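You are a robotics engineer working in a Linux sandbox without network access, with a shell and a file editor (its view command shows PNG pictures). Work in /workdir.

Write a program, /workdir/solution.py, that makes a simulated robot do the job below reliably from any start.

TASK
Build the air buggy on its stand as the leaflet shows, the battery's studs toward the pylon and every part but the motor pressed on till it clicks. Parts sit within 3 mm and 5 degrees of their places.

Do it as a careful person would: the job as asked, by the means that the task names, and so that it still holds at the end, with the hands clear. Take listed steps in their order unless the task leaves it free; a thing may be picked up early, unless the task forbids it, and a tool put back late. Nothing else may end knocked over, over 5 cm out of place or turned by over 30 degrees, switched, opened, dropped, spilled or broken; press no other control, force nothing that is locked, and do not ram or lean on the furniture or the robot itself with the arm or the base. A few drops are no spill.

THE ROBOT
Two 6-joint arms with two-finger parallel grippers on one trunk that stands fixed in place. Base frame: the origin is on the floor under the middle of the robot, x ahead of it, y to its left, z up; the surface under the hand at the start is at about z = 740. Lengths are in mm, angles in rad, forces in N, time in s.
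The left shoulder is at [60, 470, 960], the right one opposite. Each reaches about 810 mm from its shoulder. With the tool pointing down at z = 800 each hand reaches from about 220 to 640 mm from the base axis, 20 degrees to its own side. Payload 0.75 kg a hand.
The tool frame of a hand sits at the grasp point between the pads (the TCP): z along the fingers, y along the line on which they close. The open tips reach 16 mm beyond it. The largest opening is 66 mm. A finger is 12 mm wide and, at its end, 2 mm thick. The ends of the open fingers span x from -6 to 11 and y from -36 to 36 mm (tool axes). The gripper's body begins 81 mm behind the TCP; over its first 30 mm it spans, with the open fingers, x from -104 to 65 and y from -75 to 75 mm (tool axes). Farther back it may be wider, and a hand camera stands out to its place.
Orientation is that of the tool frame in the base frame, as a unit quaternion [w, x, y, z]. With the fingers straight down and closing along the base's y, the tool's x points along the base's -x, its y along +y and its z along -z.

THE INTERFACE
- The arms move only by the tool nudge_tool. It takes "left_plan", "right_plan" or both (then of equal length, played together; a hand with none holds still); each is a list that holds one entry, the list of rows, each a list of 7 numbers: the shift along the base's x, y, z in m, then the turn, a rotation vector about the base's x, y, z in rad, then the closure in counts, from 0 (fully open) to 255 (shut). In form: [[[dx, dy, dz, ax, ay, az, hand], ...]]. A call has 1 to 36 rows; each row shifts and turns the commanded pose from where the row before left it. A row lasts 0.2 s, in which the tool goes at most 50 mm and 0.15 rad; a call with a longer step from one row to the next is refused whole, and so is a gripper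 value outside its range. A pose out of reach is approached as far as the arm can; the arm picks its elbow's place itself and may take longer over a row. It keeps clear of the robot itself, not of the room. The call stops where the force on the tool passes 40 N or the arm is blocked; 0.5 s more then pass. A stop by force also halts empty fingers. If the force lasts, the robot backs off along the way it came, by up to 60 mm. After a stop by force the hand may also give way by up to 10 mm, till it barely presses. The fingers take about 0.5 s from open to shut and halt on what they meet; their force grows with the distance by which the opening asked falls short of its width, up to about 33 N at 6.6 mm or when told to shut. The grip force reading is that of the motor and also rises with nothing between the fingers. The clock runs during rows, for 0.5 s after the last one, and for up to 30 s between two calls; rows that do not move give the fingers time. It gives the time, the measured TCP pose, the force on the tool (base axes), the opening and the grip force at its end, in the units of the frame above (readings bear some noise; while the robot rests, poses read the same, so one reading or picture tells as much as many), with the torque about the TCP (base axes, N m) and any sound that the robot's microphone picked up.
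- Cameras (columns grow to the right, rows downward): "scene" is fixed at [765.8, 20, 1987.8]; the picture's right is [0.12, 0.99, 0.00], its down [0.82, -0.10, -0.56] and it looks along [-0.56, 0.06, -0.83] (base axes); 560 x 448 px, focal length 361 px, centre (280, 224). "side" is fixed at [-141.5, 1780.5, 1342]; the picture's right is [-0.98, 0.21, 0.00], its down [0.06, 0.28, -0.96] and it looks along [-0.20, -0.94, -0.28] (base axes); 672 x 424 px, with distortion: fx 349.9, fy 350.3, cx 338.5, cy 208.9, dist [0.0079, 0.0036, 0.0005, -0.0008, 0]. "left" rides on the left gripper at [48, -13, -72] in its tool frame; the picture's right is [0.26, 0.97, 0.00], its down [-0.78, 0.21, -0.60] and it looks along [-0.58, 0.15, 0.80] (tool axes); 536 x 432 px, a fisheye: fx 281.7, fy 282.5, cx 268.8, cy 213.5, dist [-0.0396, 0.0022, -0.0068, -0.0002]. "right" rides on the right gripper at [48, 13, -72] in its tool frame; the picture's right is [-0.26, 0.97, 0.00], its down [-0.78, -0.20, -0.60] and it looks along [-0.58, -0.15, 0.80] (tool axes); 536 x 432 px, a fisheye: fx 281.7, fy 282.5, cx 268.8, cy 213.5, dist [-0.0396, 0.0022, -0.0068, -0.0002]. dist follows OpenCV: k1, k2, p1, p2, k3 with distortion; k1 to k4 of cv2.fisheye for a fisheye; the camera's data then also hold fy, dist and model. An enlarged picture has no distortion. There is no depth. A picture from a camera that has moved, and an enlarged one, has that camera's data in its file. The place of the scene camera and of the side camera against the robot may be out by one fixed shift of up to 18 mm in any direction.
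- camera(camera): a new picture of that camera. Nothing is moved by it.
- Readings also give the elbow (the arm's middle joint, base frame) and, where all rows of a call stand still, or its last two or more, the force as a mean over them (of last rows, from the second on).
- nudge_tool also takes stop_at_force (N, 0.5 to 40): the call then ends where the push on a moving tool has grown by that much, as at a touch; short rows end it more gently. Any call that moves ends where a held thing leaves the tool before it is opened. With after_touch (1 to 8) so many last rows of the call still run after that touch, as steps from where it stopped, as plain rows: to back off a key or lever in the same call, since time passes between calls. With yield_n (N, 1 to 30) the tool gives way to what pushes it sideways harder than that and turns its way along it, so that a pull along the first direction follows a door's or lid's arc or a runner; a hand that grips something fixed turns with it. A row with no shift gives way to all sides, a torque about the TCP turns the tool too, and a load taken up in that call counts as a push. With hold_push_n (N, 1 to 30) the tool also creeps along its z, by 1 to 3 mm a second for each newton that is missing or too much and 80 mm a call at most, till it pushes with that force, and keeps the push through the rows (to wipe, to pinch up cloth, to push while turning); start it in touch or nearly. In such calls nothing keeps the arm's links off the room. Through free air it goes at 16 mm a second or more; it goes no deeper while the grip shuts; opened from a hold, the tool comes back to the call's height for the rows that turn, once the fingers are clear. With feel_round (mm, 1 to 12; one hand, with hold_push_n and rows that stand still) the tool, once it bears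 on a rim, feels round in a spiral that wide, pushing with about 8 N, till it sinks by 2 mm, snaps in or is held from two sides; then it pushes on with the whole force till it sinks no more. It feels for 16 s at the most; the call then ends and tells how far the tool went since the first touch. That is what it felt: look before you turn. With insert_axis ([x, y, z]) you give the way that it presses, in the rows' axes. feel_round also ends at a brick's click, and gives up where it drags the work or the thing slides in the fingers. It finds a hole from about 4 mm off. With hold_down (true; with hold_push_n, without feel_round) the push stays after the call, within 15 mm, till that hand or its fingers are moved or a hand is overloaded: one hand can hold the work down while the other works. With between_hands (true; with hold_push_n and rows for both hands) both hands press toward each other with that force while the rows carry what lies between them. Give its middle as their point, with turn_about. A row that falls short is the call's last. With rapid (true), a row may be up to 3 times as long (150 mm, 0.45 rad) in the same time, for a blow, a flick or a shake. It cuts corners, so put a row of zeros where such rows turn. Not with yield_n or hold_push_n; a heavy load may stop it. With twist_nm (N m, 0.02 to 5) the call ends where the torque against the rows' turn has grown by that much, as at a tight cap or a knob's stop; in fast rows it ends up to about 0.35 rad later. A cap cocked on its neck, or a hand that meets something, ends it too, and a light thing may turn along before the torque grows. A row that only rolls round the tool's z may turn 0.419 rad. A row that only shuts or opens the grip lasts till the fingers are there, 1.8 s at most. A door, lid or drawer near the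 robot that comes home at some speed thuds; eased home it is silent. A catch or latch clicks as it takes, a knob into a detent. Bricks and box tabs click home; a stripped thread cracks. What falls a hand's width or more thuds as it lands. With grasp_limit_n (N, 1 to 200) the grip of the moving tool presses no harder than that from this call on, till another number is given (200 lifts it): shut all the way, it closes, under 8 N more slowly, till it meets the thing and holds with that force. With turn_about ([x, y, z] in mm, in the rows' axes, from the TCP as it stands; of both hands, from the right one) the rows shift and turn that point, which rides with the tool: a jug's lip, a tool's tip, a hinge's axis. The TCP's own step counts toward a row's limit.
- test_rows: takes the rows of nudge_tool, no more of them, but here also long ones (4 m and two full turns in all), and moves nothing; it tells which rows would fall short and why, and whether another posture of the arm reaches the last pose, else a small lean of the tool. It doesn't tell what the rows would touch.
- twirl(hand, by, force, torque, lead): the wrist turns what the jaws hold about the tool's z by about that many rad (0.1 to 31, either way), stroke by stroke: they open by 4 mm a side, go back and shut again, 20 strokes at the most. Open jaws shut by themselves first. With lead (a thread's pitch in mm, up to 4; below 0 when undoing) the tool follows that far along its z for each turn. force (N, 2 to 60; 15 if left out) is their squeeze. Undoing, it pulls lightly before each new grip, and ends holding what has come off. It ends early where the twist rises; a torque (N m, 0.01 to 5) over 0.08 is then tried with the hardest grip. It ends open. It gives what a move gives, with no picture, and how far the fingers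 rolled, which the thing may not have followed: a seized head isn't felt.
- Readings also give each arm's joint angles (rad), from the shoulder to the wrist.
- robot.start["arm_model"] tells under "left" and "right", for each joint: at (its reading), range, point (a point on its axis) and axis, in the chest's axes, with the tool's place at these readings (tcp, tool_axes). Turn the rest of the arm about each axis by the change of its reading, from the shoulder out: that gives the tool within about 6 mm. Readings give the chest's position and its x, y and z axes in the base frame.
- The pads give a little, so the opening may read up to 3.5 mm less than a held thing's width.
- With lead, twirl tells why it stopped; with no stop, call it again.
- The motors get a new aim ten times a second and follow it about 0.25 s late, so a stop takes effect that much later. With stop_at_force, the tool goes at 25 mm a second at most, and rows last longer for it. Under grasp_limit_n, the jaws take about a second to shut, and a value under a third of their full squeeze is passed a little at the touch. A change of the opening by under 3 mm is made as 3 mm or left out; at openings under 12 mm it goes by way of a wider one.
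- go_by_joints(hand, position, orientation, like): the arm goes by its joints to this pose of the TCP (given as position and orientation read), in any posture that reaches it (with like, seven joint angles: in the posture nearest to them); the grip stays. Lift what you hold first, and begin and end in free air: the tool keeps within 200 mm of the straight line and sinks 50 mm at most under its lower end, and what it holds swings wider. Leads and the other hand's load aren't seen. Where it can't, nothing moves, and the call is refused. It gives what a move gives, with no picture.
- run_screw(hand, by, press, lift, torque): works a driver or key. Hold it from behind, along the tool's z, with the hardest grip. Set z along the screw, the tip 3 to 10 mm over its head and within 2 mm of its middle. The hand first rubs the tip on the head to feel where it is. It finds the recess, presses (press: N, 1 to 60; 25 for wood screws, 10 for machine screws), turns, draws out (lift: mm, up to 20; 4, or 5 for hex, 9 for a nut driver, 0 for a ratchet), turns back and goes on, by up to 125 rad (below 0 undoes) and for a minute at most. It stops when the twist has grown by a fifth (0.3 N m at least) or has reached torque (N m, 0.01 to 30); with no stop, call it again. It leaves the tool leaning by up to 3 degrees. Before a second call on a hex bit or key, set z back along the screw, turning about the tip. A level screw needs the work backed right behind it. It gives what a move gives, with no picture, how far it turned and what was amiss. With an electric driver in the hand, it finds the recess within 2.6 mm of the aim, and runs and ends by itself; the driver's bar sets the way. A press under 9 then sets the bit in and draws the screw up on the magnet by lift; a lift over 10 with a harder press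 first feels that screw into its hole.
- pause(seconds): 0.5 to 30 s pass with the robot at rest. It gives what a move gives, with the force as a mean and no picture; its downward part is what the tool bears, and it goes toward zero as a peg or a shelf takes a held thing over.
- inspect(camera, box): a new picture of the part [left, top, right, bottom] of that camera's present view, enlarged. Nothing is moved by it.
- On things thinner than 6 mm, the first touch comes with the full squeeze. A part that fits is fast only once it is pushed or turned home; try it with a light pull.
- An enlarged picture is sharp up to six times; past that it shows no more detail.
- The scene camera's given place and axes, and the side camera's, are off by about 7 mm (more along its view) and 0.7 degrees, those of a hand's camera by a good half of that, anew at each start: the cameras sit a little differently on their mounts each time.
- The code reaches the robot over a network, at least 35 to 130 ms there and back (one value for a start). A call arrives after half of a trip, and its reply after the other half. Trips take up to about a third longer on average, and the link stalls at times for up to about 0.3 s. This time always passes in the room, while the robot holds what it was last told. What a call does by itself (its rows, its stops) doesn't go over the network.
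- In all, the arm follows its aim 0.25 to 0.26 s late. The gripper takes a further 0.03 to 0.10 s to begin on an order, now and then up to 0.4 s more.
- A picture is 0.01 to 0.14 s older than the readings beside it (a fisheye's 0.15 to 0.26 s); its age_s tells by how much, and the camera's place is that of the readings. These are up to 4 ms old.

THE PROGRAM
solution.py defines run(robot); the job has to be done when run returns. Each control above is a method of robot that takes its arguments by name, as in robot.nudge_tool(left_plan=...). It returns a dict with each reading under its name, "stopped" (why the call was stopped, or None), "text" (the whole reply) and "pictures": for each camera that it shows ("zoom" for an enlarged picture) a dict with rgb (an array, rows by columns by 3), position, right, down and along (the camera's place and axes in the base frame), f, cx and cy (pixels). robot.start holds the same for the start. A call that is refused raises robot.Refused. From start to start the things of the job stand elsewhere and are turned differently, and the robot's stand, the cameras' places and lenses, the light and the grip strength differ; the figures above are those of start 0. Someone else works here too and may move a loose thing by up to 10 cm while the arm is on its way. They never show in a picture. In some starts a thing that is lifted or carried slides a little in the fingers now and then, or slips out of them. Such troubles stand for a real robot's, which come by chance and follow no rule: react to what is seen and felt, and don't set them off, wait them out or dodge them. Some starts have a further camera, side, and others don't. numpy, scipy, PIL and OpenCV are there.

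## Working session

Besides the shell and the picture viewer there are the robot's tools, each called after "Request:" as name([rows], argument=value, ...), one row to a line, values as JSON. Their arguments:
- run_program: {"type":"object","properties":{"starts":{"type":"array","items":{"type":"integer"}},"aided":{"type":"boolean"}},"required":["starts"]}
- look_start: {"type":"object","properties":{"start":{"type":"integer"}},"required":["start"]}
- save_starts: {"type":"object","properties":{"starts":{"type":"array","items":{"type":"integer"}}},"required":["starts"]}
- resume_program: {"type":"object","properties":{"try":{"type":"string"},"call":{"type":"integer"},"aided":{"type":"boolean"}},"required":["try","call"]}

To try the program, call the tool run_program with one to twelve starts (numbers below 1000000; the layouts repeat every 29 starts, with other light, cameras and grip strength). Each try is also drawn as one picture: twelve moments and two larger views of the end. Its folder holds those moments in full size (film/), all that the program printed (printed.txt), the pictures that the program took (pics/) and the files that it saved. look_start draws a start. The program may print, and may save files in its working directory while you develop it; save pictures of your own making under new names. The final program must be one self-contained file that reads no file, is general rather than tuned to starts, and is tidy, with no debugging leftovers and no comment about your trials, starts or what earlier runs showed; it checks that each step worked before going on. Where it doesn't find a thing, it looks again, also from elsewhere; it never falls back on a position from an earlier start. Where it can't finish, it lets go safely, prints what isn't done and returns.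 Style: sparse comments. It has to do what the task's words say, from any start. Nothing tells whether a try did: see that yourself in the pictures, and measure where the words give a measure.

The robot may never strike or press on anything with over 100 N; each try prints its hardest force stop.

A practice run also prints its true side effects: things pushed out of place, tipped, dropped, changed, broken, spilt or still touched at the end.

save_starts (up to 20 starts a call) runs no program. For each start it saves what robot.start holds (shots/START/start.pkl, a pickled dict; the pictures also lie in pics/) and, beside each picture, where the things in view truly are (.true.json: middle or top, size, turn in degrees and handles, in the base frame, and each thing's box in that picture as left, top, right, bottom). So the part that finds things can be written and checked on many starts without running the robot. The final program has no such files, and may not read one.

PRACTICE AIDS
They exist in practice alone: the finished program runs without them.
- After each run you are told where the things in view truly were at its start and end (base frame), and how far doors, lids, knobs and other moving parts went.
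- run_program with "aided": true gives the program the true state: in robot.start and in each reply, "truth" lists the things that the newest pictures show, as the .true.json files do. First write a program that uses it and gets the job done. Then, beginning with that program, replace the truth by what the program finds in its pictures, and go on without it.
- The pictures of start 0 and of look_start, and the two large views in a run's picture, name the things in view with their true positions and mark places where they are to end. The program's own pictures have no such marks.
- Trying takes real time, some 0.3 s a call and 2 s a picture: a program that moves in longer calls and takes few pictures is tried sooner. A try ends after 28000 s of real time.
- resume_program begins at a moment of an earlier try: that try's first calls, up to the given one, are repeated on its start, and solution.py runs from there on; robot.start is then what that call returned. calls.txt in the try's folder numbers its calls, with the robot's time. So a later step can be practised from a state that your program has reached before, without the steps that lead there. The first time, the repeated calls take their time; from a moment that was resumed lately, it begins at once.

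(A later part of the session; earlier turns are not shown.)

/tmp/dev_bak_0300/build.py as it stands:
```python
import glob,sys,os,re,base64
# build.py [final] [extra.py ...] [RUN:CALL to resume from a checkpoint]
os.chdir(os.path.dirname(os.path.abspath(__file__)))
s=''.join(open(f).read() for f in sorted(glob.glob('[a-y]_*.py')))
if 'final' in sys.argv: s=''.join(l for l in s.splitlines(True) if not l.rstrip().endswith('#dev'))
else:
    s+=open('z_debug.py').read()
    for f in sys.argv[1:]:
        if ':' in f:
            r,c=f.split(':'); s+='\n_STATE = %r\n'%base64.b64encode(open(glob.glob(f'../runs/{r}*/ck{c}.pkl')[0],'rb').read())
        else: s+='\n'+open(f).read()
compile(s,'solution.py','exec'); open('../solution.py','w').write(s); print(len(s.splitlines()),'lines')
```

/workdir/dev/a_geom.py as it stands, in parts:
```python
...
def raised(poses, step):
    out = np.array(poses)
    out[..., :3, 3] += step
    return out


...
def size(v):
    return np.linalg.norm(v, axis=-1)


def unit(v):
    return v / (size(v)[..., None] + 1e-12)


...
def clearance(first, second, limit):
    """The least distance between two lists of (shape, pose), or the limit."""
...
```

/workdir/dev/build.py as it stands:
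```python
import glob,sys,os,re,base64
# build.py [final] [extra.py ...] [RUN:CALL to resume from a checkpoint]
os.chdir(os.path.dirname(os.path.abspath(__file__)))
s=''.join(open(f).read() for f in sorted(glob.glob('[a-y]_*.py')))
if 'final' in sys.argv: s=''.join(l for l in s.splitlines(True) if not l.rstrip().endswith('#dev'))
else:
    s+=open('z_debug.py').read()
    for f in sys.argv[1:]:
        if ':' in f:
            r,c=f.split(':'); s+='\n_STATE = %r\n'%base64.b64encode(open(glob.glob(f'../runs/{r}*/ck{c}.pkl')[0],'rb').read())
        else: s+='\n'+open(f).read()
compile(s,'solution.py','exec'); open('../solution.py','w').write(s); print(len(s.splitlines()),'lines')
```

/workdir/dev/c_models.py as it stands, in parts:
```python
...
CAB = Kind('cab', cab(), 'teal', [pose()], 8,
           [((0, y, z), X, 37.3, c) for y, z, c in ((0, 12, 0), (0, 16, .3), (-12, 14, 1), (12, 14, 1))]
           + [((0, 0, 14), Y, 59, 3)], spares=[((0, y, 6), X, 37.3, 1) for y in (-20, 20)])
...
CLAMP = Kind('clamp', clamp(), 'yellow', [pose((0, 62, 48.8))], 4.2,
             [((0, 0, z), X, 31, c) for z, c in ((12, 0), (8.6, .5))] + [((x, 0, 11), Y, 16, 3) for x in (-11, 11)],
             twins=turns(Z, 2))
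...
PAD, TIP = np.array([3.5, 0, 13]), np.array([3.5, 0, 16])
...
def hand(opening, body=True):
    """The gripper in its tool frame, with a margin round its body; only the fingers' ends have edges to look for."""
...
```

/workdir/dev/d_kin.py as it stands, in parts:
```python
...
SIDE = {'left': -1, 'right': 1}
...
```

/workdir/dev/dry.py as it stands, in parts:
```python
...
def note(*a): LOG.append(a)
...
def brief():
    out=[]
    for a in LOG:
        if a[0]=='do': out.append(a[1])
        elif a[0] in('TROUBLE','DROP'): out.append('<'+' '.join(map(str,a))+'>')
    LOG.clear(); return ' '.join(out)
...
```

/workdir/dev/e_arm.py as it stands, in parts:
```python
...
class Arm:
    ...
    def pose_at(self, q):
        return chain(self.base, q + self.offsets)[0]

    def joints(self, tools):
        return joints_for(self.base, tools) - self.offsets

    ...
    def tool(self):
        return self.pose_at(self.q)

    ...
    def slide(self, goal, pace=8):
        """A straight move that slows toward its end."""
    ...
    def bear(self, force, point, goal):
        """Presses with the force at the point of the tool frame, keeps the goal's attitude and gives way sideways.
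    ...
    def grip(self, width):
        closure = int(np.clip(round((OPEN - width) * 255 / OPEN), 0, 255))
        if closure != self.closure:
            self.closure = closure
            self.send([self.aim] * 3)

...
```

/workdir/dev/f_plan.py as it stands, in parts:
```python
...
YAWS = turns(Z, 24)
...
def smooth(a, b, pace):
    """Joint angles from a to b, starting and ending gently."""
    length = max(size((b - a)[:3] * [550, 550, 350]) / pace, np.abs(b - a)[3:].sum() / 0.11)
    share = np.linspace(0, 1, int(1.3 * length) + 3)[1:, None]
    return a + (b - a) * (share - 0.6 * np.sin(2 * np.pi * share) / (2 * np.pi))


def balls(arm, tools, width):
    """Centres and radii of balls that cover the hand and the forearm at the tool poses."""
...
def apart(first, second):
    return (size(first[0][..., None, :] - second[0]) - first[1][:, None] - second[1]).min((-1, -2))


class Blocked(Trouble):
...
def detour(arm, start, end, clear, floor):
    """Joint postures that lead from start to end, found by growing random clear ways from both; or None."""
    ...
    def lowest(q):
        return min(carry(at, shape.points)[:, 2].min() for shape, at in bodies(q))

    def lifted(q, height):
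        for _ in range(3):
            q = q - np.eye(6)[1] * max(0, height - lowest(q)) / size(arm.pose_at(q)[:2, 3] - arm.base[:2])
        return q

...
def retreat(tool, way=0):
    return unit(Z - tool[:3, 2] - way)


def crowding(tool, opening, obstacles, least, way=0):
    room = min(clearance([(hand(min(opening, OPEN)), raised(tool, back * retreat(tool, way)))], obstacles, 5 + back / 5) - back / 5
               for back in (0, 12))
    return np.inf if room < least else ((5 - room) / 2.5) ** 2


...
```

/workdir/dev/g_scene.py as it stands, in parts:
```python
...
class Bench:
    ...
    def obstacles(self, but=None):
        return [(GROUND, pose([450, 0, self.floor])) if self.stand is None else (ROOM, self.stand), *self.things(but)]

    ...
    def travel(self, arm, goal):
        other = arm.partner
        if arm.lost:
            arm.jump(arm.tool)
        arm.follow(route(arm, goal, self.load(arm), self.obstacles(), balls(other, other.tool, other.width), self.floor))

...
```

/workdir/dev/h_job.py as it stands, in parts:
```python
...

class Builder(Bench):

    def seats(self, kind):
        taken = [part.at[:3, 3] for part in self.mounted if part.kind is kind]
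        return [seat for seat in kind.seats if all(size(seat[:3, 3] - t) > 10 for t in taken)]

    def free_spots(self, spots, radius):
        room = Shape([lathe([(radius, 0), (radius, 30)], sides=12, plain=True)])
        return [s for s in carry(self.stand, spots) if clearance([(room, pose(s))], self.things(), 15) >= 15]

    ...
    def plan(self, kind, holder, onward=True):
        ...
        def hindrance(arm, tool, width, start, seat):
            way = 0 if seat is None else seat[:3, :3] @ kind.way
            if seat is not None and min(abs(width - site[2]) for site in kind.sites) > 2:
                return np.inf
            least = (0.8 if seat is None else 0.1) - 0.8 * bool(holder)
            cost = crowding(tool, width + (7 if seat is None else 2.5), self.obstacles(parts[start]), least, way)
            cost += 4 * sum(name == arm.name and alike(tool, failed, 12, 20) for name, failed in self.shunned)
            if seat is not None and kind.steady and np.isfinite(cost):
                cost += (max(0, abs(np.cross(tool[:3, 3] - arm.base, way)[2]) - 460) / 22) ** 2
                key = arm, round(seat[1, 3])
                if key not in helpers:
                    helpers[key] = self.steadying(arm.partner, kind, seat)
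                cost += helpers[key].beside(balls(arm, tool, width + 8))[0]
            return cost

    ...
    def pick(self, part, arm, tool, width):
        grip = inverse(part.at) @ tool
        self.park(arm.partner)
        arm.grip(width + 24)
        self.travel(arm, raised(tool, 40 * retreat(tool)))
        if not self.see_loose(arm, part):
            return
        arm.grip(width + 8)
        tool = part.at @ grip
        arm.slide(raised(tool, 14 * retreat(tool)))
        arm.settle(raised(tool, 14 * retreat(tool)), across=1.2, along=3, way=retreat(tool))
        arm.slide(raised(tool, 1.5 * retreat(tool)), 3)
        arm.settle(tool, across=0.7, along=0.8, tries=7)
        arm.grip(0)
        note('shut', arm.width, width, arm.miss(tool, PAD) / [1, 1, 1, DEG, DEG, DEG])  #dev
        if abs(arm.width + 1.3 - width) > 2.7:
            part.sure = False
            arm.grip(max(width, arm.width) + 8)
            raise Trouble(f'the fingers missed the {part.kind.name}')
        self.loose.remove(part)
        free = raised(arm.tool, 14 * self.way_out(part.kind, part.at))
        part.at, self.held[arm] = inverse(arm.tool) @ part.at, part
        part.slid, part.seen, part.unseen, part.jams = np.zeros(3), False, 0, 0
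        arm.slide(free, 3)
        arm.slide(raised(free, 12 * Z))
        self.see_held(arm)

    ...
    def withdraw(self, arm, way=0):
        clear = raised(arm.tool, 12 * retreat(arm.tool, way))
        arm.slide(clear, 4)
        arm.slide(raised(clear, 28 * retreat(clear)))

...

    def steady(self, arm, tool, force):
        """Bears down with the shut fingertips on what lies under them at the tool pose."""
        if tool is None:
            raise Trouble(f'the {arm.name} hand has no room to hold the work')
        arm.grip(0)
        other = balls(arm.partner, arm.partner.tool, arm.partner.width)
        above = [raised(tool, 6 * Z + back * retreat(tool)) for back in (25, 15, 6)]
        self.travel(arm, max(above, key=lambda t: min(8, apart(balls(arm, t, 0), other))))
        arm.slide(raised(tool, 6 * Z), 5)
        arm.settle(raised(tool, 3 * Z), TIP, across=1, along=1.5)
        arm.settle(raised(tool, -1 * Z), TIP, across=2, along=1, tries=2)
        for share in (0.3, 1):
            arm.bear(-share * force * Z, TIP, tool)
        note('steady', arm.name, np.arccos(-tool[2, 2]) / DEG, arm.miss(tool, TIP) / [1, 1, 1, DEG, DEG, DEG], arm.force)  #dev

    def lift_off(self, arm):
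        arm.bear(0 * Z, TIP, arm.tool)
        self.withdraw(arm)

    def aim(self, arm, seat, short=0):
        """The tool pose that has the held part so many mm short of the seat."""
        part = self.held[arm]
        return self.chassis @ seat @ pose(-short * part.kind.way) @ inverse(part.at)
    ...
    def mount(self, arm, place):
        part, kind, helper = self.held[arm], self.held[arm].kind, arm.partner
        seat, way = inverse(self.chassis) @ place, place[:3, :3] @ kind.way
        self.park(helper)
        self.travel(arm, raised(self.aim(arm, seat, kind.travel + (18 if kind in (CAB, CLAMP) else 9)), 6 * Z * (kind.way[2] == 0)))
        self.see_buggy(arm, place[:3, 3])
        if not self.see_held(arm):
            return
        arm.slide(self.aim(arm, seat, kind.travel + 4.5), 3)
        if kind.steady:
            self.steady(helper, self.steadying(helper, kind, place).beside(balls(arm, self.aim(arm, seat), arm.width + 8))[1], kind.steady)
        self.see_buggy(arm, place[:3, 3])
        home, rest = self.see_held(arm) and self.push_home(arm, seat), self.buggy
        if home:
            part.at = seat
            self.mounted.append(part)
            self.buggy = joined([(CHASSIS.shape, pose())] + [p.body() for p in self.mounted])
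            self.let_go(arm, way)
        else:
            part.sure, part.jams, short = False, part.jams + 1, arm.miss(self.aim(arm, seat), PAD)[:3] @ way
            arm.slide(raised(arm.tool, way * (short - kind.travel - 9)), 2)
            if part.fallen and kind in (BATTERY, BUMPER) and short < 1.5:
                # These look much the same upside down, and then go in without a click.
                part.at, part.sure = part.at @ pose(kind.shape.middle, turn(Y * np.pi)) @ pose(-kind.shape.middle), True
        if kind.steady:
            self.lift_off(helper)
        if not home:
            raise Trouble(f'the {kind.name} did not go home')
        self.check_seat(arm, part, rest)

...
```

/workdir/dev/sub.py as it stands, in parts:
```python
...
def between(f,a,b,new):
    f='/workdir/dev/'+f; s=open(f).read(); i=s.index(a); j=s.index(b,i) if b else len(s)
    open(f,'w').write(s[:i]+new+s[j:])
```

```bash
cd /workdir; ./ed <<'E'
sub('h_job.py',("""        arm.grip(0)
        other = balls(arm.partner, arm.partner.tool, arm.partner.width)
        above = [raised(tool, 6 * Z + back * retreat(tool)) for back in (25, 15, 6)]
        self.travel(arm, max(above, key=lambda t: min(8, apart(balls(arm, t, 0), other))))
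        arm.slide(raised(tool, 6 * Z), 5)
""","""        arm.grip(0)
        self.travel(arm, self.standoff(arm, raised(tool, 6 * Z)))
        arm.slide(raised(tool, 6 * Z), 5)
"""),
("""    def steady(self, arm, tool, force):
""","""    def standoff(self, arm, tool):
        \"\"\"The pose straight back from the given one that leaves the shut hand most room.\"\"\"
        other = balls(arm.partner, arm.partner.tool, arm.partner.width)

        def room(step):
            tools = [raised(tool, share * step) for share in (0.25, 0.5, 1)]
            rooms = np.nan_to_num([min(apart(balls(arm, t, 0), other), clearance([(hand(0), t)], self.obstacles(), 20)) for t in tools], nan=-99)
            return min(16, rooms[-1], rooms.min() + 10)

        return raised(tool, max((25 * retreat(tool), -30 * tool[:3, 2], -60 * tool[:3, 2], 6 * retreat(tool)), key=room))

    def steady(self, arm, tool, force):
"""),
("""        arm.bear(0 * Z, TIP, arm.tool)
        self.withdraw(arm)

    def aim""","""        arm.bear(0 * Z, TIP, arm.tool)
        clear = raised(arm.tool, 9 * retreat(arm.tool))
        arm.slide(clear, 4)
        arm.slide(self.standoff(arm, clear))

    def aim"""),
("""            cost += 4 * sum(name""","""            if seat is not None and not kind.way[2] and np.isfinite(cost):
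                cost = max(cost, crowding(raised(tool, hover(kind, way)), width, self.obstacles(parts[start]), 3, way))
            cost += 4 * sum(name"""),
("""raised(self.aim(arm, seat, kind.travel + (18 if kind in (CAB, CLAMP) else 9)), 6 * Z * (kind.way[2] == 0)))""","raised(self.aim(arm, seat), hover(kind, way)))"),
("""class Builder(Bench):
""",'''def hover(kind, way):
    """The step from a part's seat to where it waits while both are looked at."""
    return 6 * Z * (not kind.way[2]) - way * (kind.travel + (18 if kind in (CAB, CLAMP) else 9))


class Builder(Bench):
'''))
E
cd dev; (python dry.py "[(100,-150,1),(0,-150,1),(50,0,1),(0,50,1),(50,-150,1),(100,-150,3)]" > /tmp/o0 2>&1 & python dry.py "[(100,-150,2),(0,-100,1),(50,-50,1),(0,0,1),(0,-50,1),(0,-150,2)]" > /tmp/o1 2>&1; wait); cat /tmp/o0 /tmp/o1
```

```text
1960 lines
(100, -150, 1) 117s whe:rP31 rS18 | whe:rP31 rS31 | whe:rP41 rS30 | whe:lP15 lR19 rP11 rS10 | bat:rP11 rS10 | cab:lP40 lR40 rP20 rS20 | swi:rP0 rS0 | bum:rP0 rS0 | pyl:rP30 rS31 | mot:rP30 rS30 | cla:rP30 rS30 | pro:rP10 rR11 lP20 lS69 | bea:rP9 rS10
(0, -150, 1) 105s whe:rP18 rS18 | whe:rP15 rS45 | whe:rP30 <TROUBLE the right arm finds no free way> rP30 rS0 | whe:rP45 rS1 | bat:rP1 rS0 | cab:lP50 lS50 | swi:rP10 rS10 | bum:rP10 rS9 | pyl:rP10 rS11 | mot:rP0 rS1 | cla:rP1 rS1 | pro:rP0 rR1 lP20 lS70 | bea:rP1 rS0
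(50, 0, 1) 49s whe:lP10 lS31 | whe:lP0 lS30 | whe:lP42 lS40 | whe:lP0 lR11 rP4 rS30 | bat:rP30 rS30 | cab:lP30 lS30 | swi:rP20 rS20 | bum:rP20 rS20 | pyl:rP50 rS50 | mot:rP50 rS50 | cla:rP50 rS50 | pro:rP10 rR10 lP20 lS70 | bea:rP29 rS31
(0, 50, 1) 76s whe:lP10 lS31 | whe:lP33 lS33 | whe:lP30 lS52 <TROUBLE the left arm finds no free way> lS52 <TROUBLE the left arm finds no free way> lR30 lP15 lS45 | whe:rP26 rS30 | bat:lP30 lS30 | cab:lP0 lS0 | swi:lP20 lS20 | bum:rP20 rS20 | pyl:rP50 rS50 | mot:rP50 rS50 | cla:rP50 rS50 | pro:rP0 rR0 lP20 lS70 | bea:rP29 rS31
(50, -150, 1) 89s whe:rP18 rS18 | whe:rP31 rS46 <TROUBLE the right arm finds no free way> rS18 | whe:rP36 rS20 | whe:rP46 rS10 | bat:rP1 rS0 | cab:lP30 lR30 rP0 rS0 | swi:rP0 rS0 | bum:rP10 rS10 | pyl:rP20 rS20 | mot:rP10 rS10 | cla:rP20 rS20 | pro:rP0 rR0 lP20 lS70 | bea:rP1 rS1
(100, -150, 3) 106s whe:rP31 rS18 | whe:rP31 rS10 | whe:rP41 rS30 | whe:lP15 lR19 rP15 rS11 | bat:rP11 rS10 | cab:lP40 lR39 rP20 rS20 | swi:rP0 rS0 | bum:rP0 rS0 | pyl:rP30 rS30 | mot:rP30 rS30 | cla:rP30 rS30 | pro:rP10 rR10 lP20 lS70 | bea:rP9 rS10
(100, -150, 2) 122s whe:rP30 rS15 | whe:rP31 rS19 | whe:rP41 rS30 | whe:lP15 lR18 rP11 rS10 | bat:rP11 rS10 | cab:lP30 lR29 rP20 rS19 | swi:rP0 rS1 | bum:rP0 rS1 | pyl:rP30 rS30 | mot:rP30 rS30 | cla:rP30 rS30 | pro:rP10 rR9 lP20 lS70 | bea:rP9 rS10
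(0, -100, 1) 50s whe:rP25 rS24 | whe:lP0 lS45 | whe:rP42 rS48 | whe:rP45 rS15 | bat:rP1 rS0 | cab:lP40 lS40 | swi:rP10 rS10 | bum:rP10 rS9 | pyl:rP20 rS20 | mot:rP20 rS20 | cla:rP20 rS21 | pro:rP0 rR0 lP20 lS70 | bea:rP1 rS0
(50, -50, 1) 78s whe:lP0 lS45 | whe:lP0 lS30 | whe:rP45 rS15 | whe:lP0 lR11 rP4 rS45 | bat:rP20 rS20 | cab:lP40 lS40 | swi:rP10 rS11 | bum:rP0 rS0 | pyl:rP40 rS40 | mot:rP40 rS40 | cla:rP40 rS40 | pro:rP0 rR0 lP20 lS70 | bea:rP19 rS20
(0, 0, 1) 89s whe:lP10 lS31 | whe:lP30 lS52 <TROUBLE the left arm finds no free way> lS52 <TROUBLE the left arm finds no free way> lR32 rP11 rS31 | whe:lP0 lS46 | whe:lP50 lS50 | bat:rP20 rS20 | cab:lP10 lS10 | swi:rP10 rS10 | bum:rP0 rS1 | pyl:rP40 rS40 | mot:rP40 rS41 | cla:rP40 rS41 | pro:rP0 rR0 lP20 lS70 | bea:rP29 rS29
(0, -50, 1) 43s whe:lP10 lS31 | whe:lP10 lS18 | whe:rP31 rS18 | whe:rP41 rS30 | bat:rP11 rS10 | cab:lP30 lS30 | swi:rP0 rS0 | bum:rP10 rS9 | pyl:rP30 rS30 | mot:rP30 rS30 | cla:rP30 rS30 | pro:rP0 rR0 lP20 lS70 | bea:rP9 rS10
(0, -150, 2) 85s whe:rP18 rS18 | whe:rP35 rS25 | whe:rP15 rS46 <TROUBLE the right arm finds no free way> rS16 | whe:rP30 rS0 | bat:rP1 rS0 | cab:lP50 lS50 | swi:rP10 rS9 | bum:rP20 rS20 | pyl:rP10 rS10 | mot:rP0 rS0 | cla:rP1 rS0 | pro:rP0 rR1 lP20 lS70 | bea:rP1 rS0
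```

```bash
cd /workdir; ./ed <<'E'
between('f_plan.py',"    def clear(a, b):\n","def retreat(",'''    def clear(a, b):
        return size(a - b) < 1e-4 or all(room(q) >= min(14, *(m + 200 * size(q - e) for m, e in zip(margins, (start, end))))
                                         for q in smooth(a, b, 12))

    def outside(q):
        """A posture in the open, straight out from q."""
        tool, here = arm.pose_at(q), room(q)
        options = [(min(here, 17) + 3 * min(here, 6), q)]
        for way in [Z, -tool[:3, 2], *(unit(Z + 0.7 * yaw[:3, 0]) for yaw in YAWS[::3])] if here < 17 else ():
            path = arm.joints([raised(tool, distance * way) for distance in range(6, 61, 9)])
            rooms = [-99] if np.isnan(path).any() else [room(p) for p in path]
            if min(rooms) > min(here, 4) - 1:
                options.append((min(rooms[-1], 17) + 3 * min(*rooms, 6), path[-1]))
        return max(options, key=lambda o: o[0])[1]

    def arch(swings):
        for swing, rise in itertools.product(swings, (0, 15, 30, 45, 60, 80, 110, 150)):
            height, aside = min(lowest(start), lowest(end)) + rise, np.eye(6)[0] * swing * -SIDE[arm.name]
            posts = [start, *(lifted(q, height) for q in (start, start + aside, end + aside, end)), end]
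            if all(clear(a, b) for a, b in zip(posts[1:], posts[2:-1])) and clear(*posts[:2]) and clear(*posts[-2:]):
                return posts
        return None

    first, last = arm.q, arm.joints(goal)
    if np.isnan(last).any() or room(last) < -12:
        raise Blocked(f'the {arm.name} arm cannot get there')
    for tight in (False, True):
        start, end = (outside(q) if tight else q for q in (first, last))
        margins = [min(0.8 * r, r) - 1 for r in (room(start), room(end))]
        posts = (arch((0, 0.12, 0.25)) or detour(arm, start, end, clear, floor)) if tight else arch([0])
        if tight: note('detour', arm.name, posts and len(posts), np.array([room(first), *margins, room(last)]))  #dev
        if posts:
            legs = [(first, start, 12), *((a, b, 30) for a, b in zip(posts, posts[1:])), (end, last, 12)]
            return np.vstack([smooth(a, b, pace) for a, b, pace in legs if size(a - b) > 1e-4] + [[last]])
    raise Blocked(f'the {arm.name} arm finds no free way')


''')
E
grep -n -A3 "def retreat" dev/f_plan.py; cd dev; sed -i "s/        elif a\[0\] in('TROUBLE','DROP')/        elif a[0]=='detour': out.append(f'({a[2]} {a[3][-1]:.0f})')\n&/" dry.py; (python dry.py "[(100,-150,1),(0,-150,1),(50,0,1),(0,50,1),(50,-150,1),(100,-150,3)]" "(0,4)" > /tmp/o0 2>&1 & python dry.py "[(100,-150,2),(0,-100,1),(50,-50,1),(0,0,1),(0,-50,1),(0,-150,2)]" "(0,4)" > /tmp/o1 2>&1; wait); cat /tmp/o0 /tmp/o1
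```

```text
1976 lines
168:def retreat(tool, way=0):
169-    return unit(Z - tool[:3, 2] - way)
170-
171-
(100, -150, 1) 85s whe:rP31 rS18 (6 7) | whe:rP31 rS31 | whe:rP41 rS30 (7 20) | whe:lP15 lR19 rP11 rS10 (6 7) (6 16)
(0, -150, 1) 50s whe:rP18 rS18 | whe:rP15 rS45 (6 7) | whe:rP30 (6 20) rS0 | whe:rP45 rS1 (6 7)
(50, 0, 1) 25s whe:lP10 lS31 | whe:lP0 lS30 (6 7) | whe:lP42 lS40 (6 7) | whe:lP0 lR11 rP4 rS30
(0, 50, 1) 20s whe:lP10 lS31 | whe:lP33 lS33 (6 7) | whe:lP30 lS52 (6 3) | whe:lP25 lS20
(50, -150, 1) 51s whe:rP18 rS18 | whe:rP31 rS46 (6 4) | whe:rP36 (6 19) rS20 (8 20) | whe:rP46 (5 20) rS10 (6 7) (8 18)
(100, -150, 3) 68s whe:rP31 rS18 (6 7) | whe:rP31 rS10 | whe:rP41 rS30 (8 19) | whe:lP15 lR19 rP15 rS11 (6 7) (3 20)
(100, -150, 2) 91s whe:rP30 rS15 | whe:rP31 rS19 (6 7) | whe:rP41 rS30 (5 20) | whe:lP15 lR18 rP11 rS10 (6 7) (6 16)
(0, -100, 1) 21s whe:rP25 rS24 | whe:lP0 lS45 | whe:rP42 rS48 (6 7) | whe:rP45 rS15 (6 7)
(50, -50, 1) 52s whe:lP0 lS45 | whe:lP0 lS30 (6 7) | whe:rP45 rS15 | whe:lP0 lR11 rP4 rS45 (6 7)
(0, 0, 1) 28s whe:lP10 lS31 | whe:lP30 lS52 (6 3) | whe:rP46 rS18 (6 7) | whe:lP10 lR15 rP11 rS32
(0, -50, 1) 16s whe:lP10 lS31 | whe:lP10 lS18 (6 7) | whe:rP31 rS18 | whe:rP41 rS30 (6 7)
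(0, -150, 2) 35s whe:rP18 rS18 | whe:rP35 rS25 (6 7) | whe:rP15 rS46 (6 7) | whe:rP30 (6 20) rS0
```

```bash
cd /workdir; cd dev; python build.py; tail -2 ../solution.py
```

```text
1976 lines
    if _STATE: Builder = lambda r: restore(r, _Builder)
    _run(Counted(robot))
```

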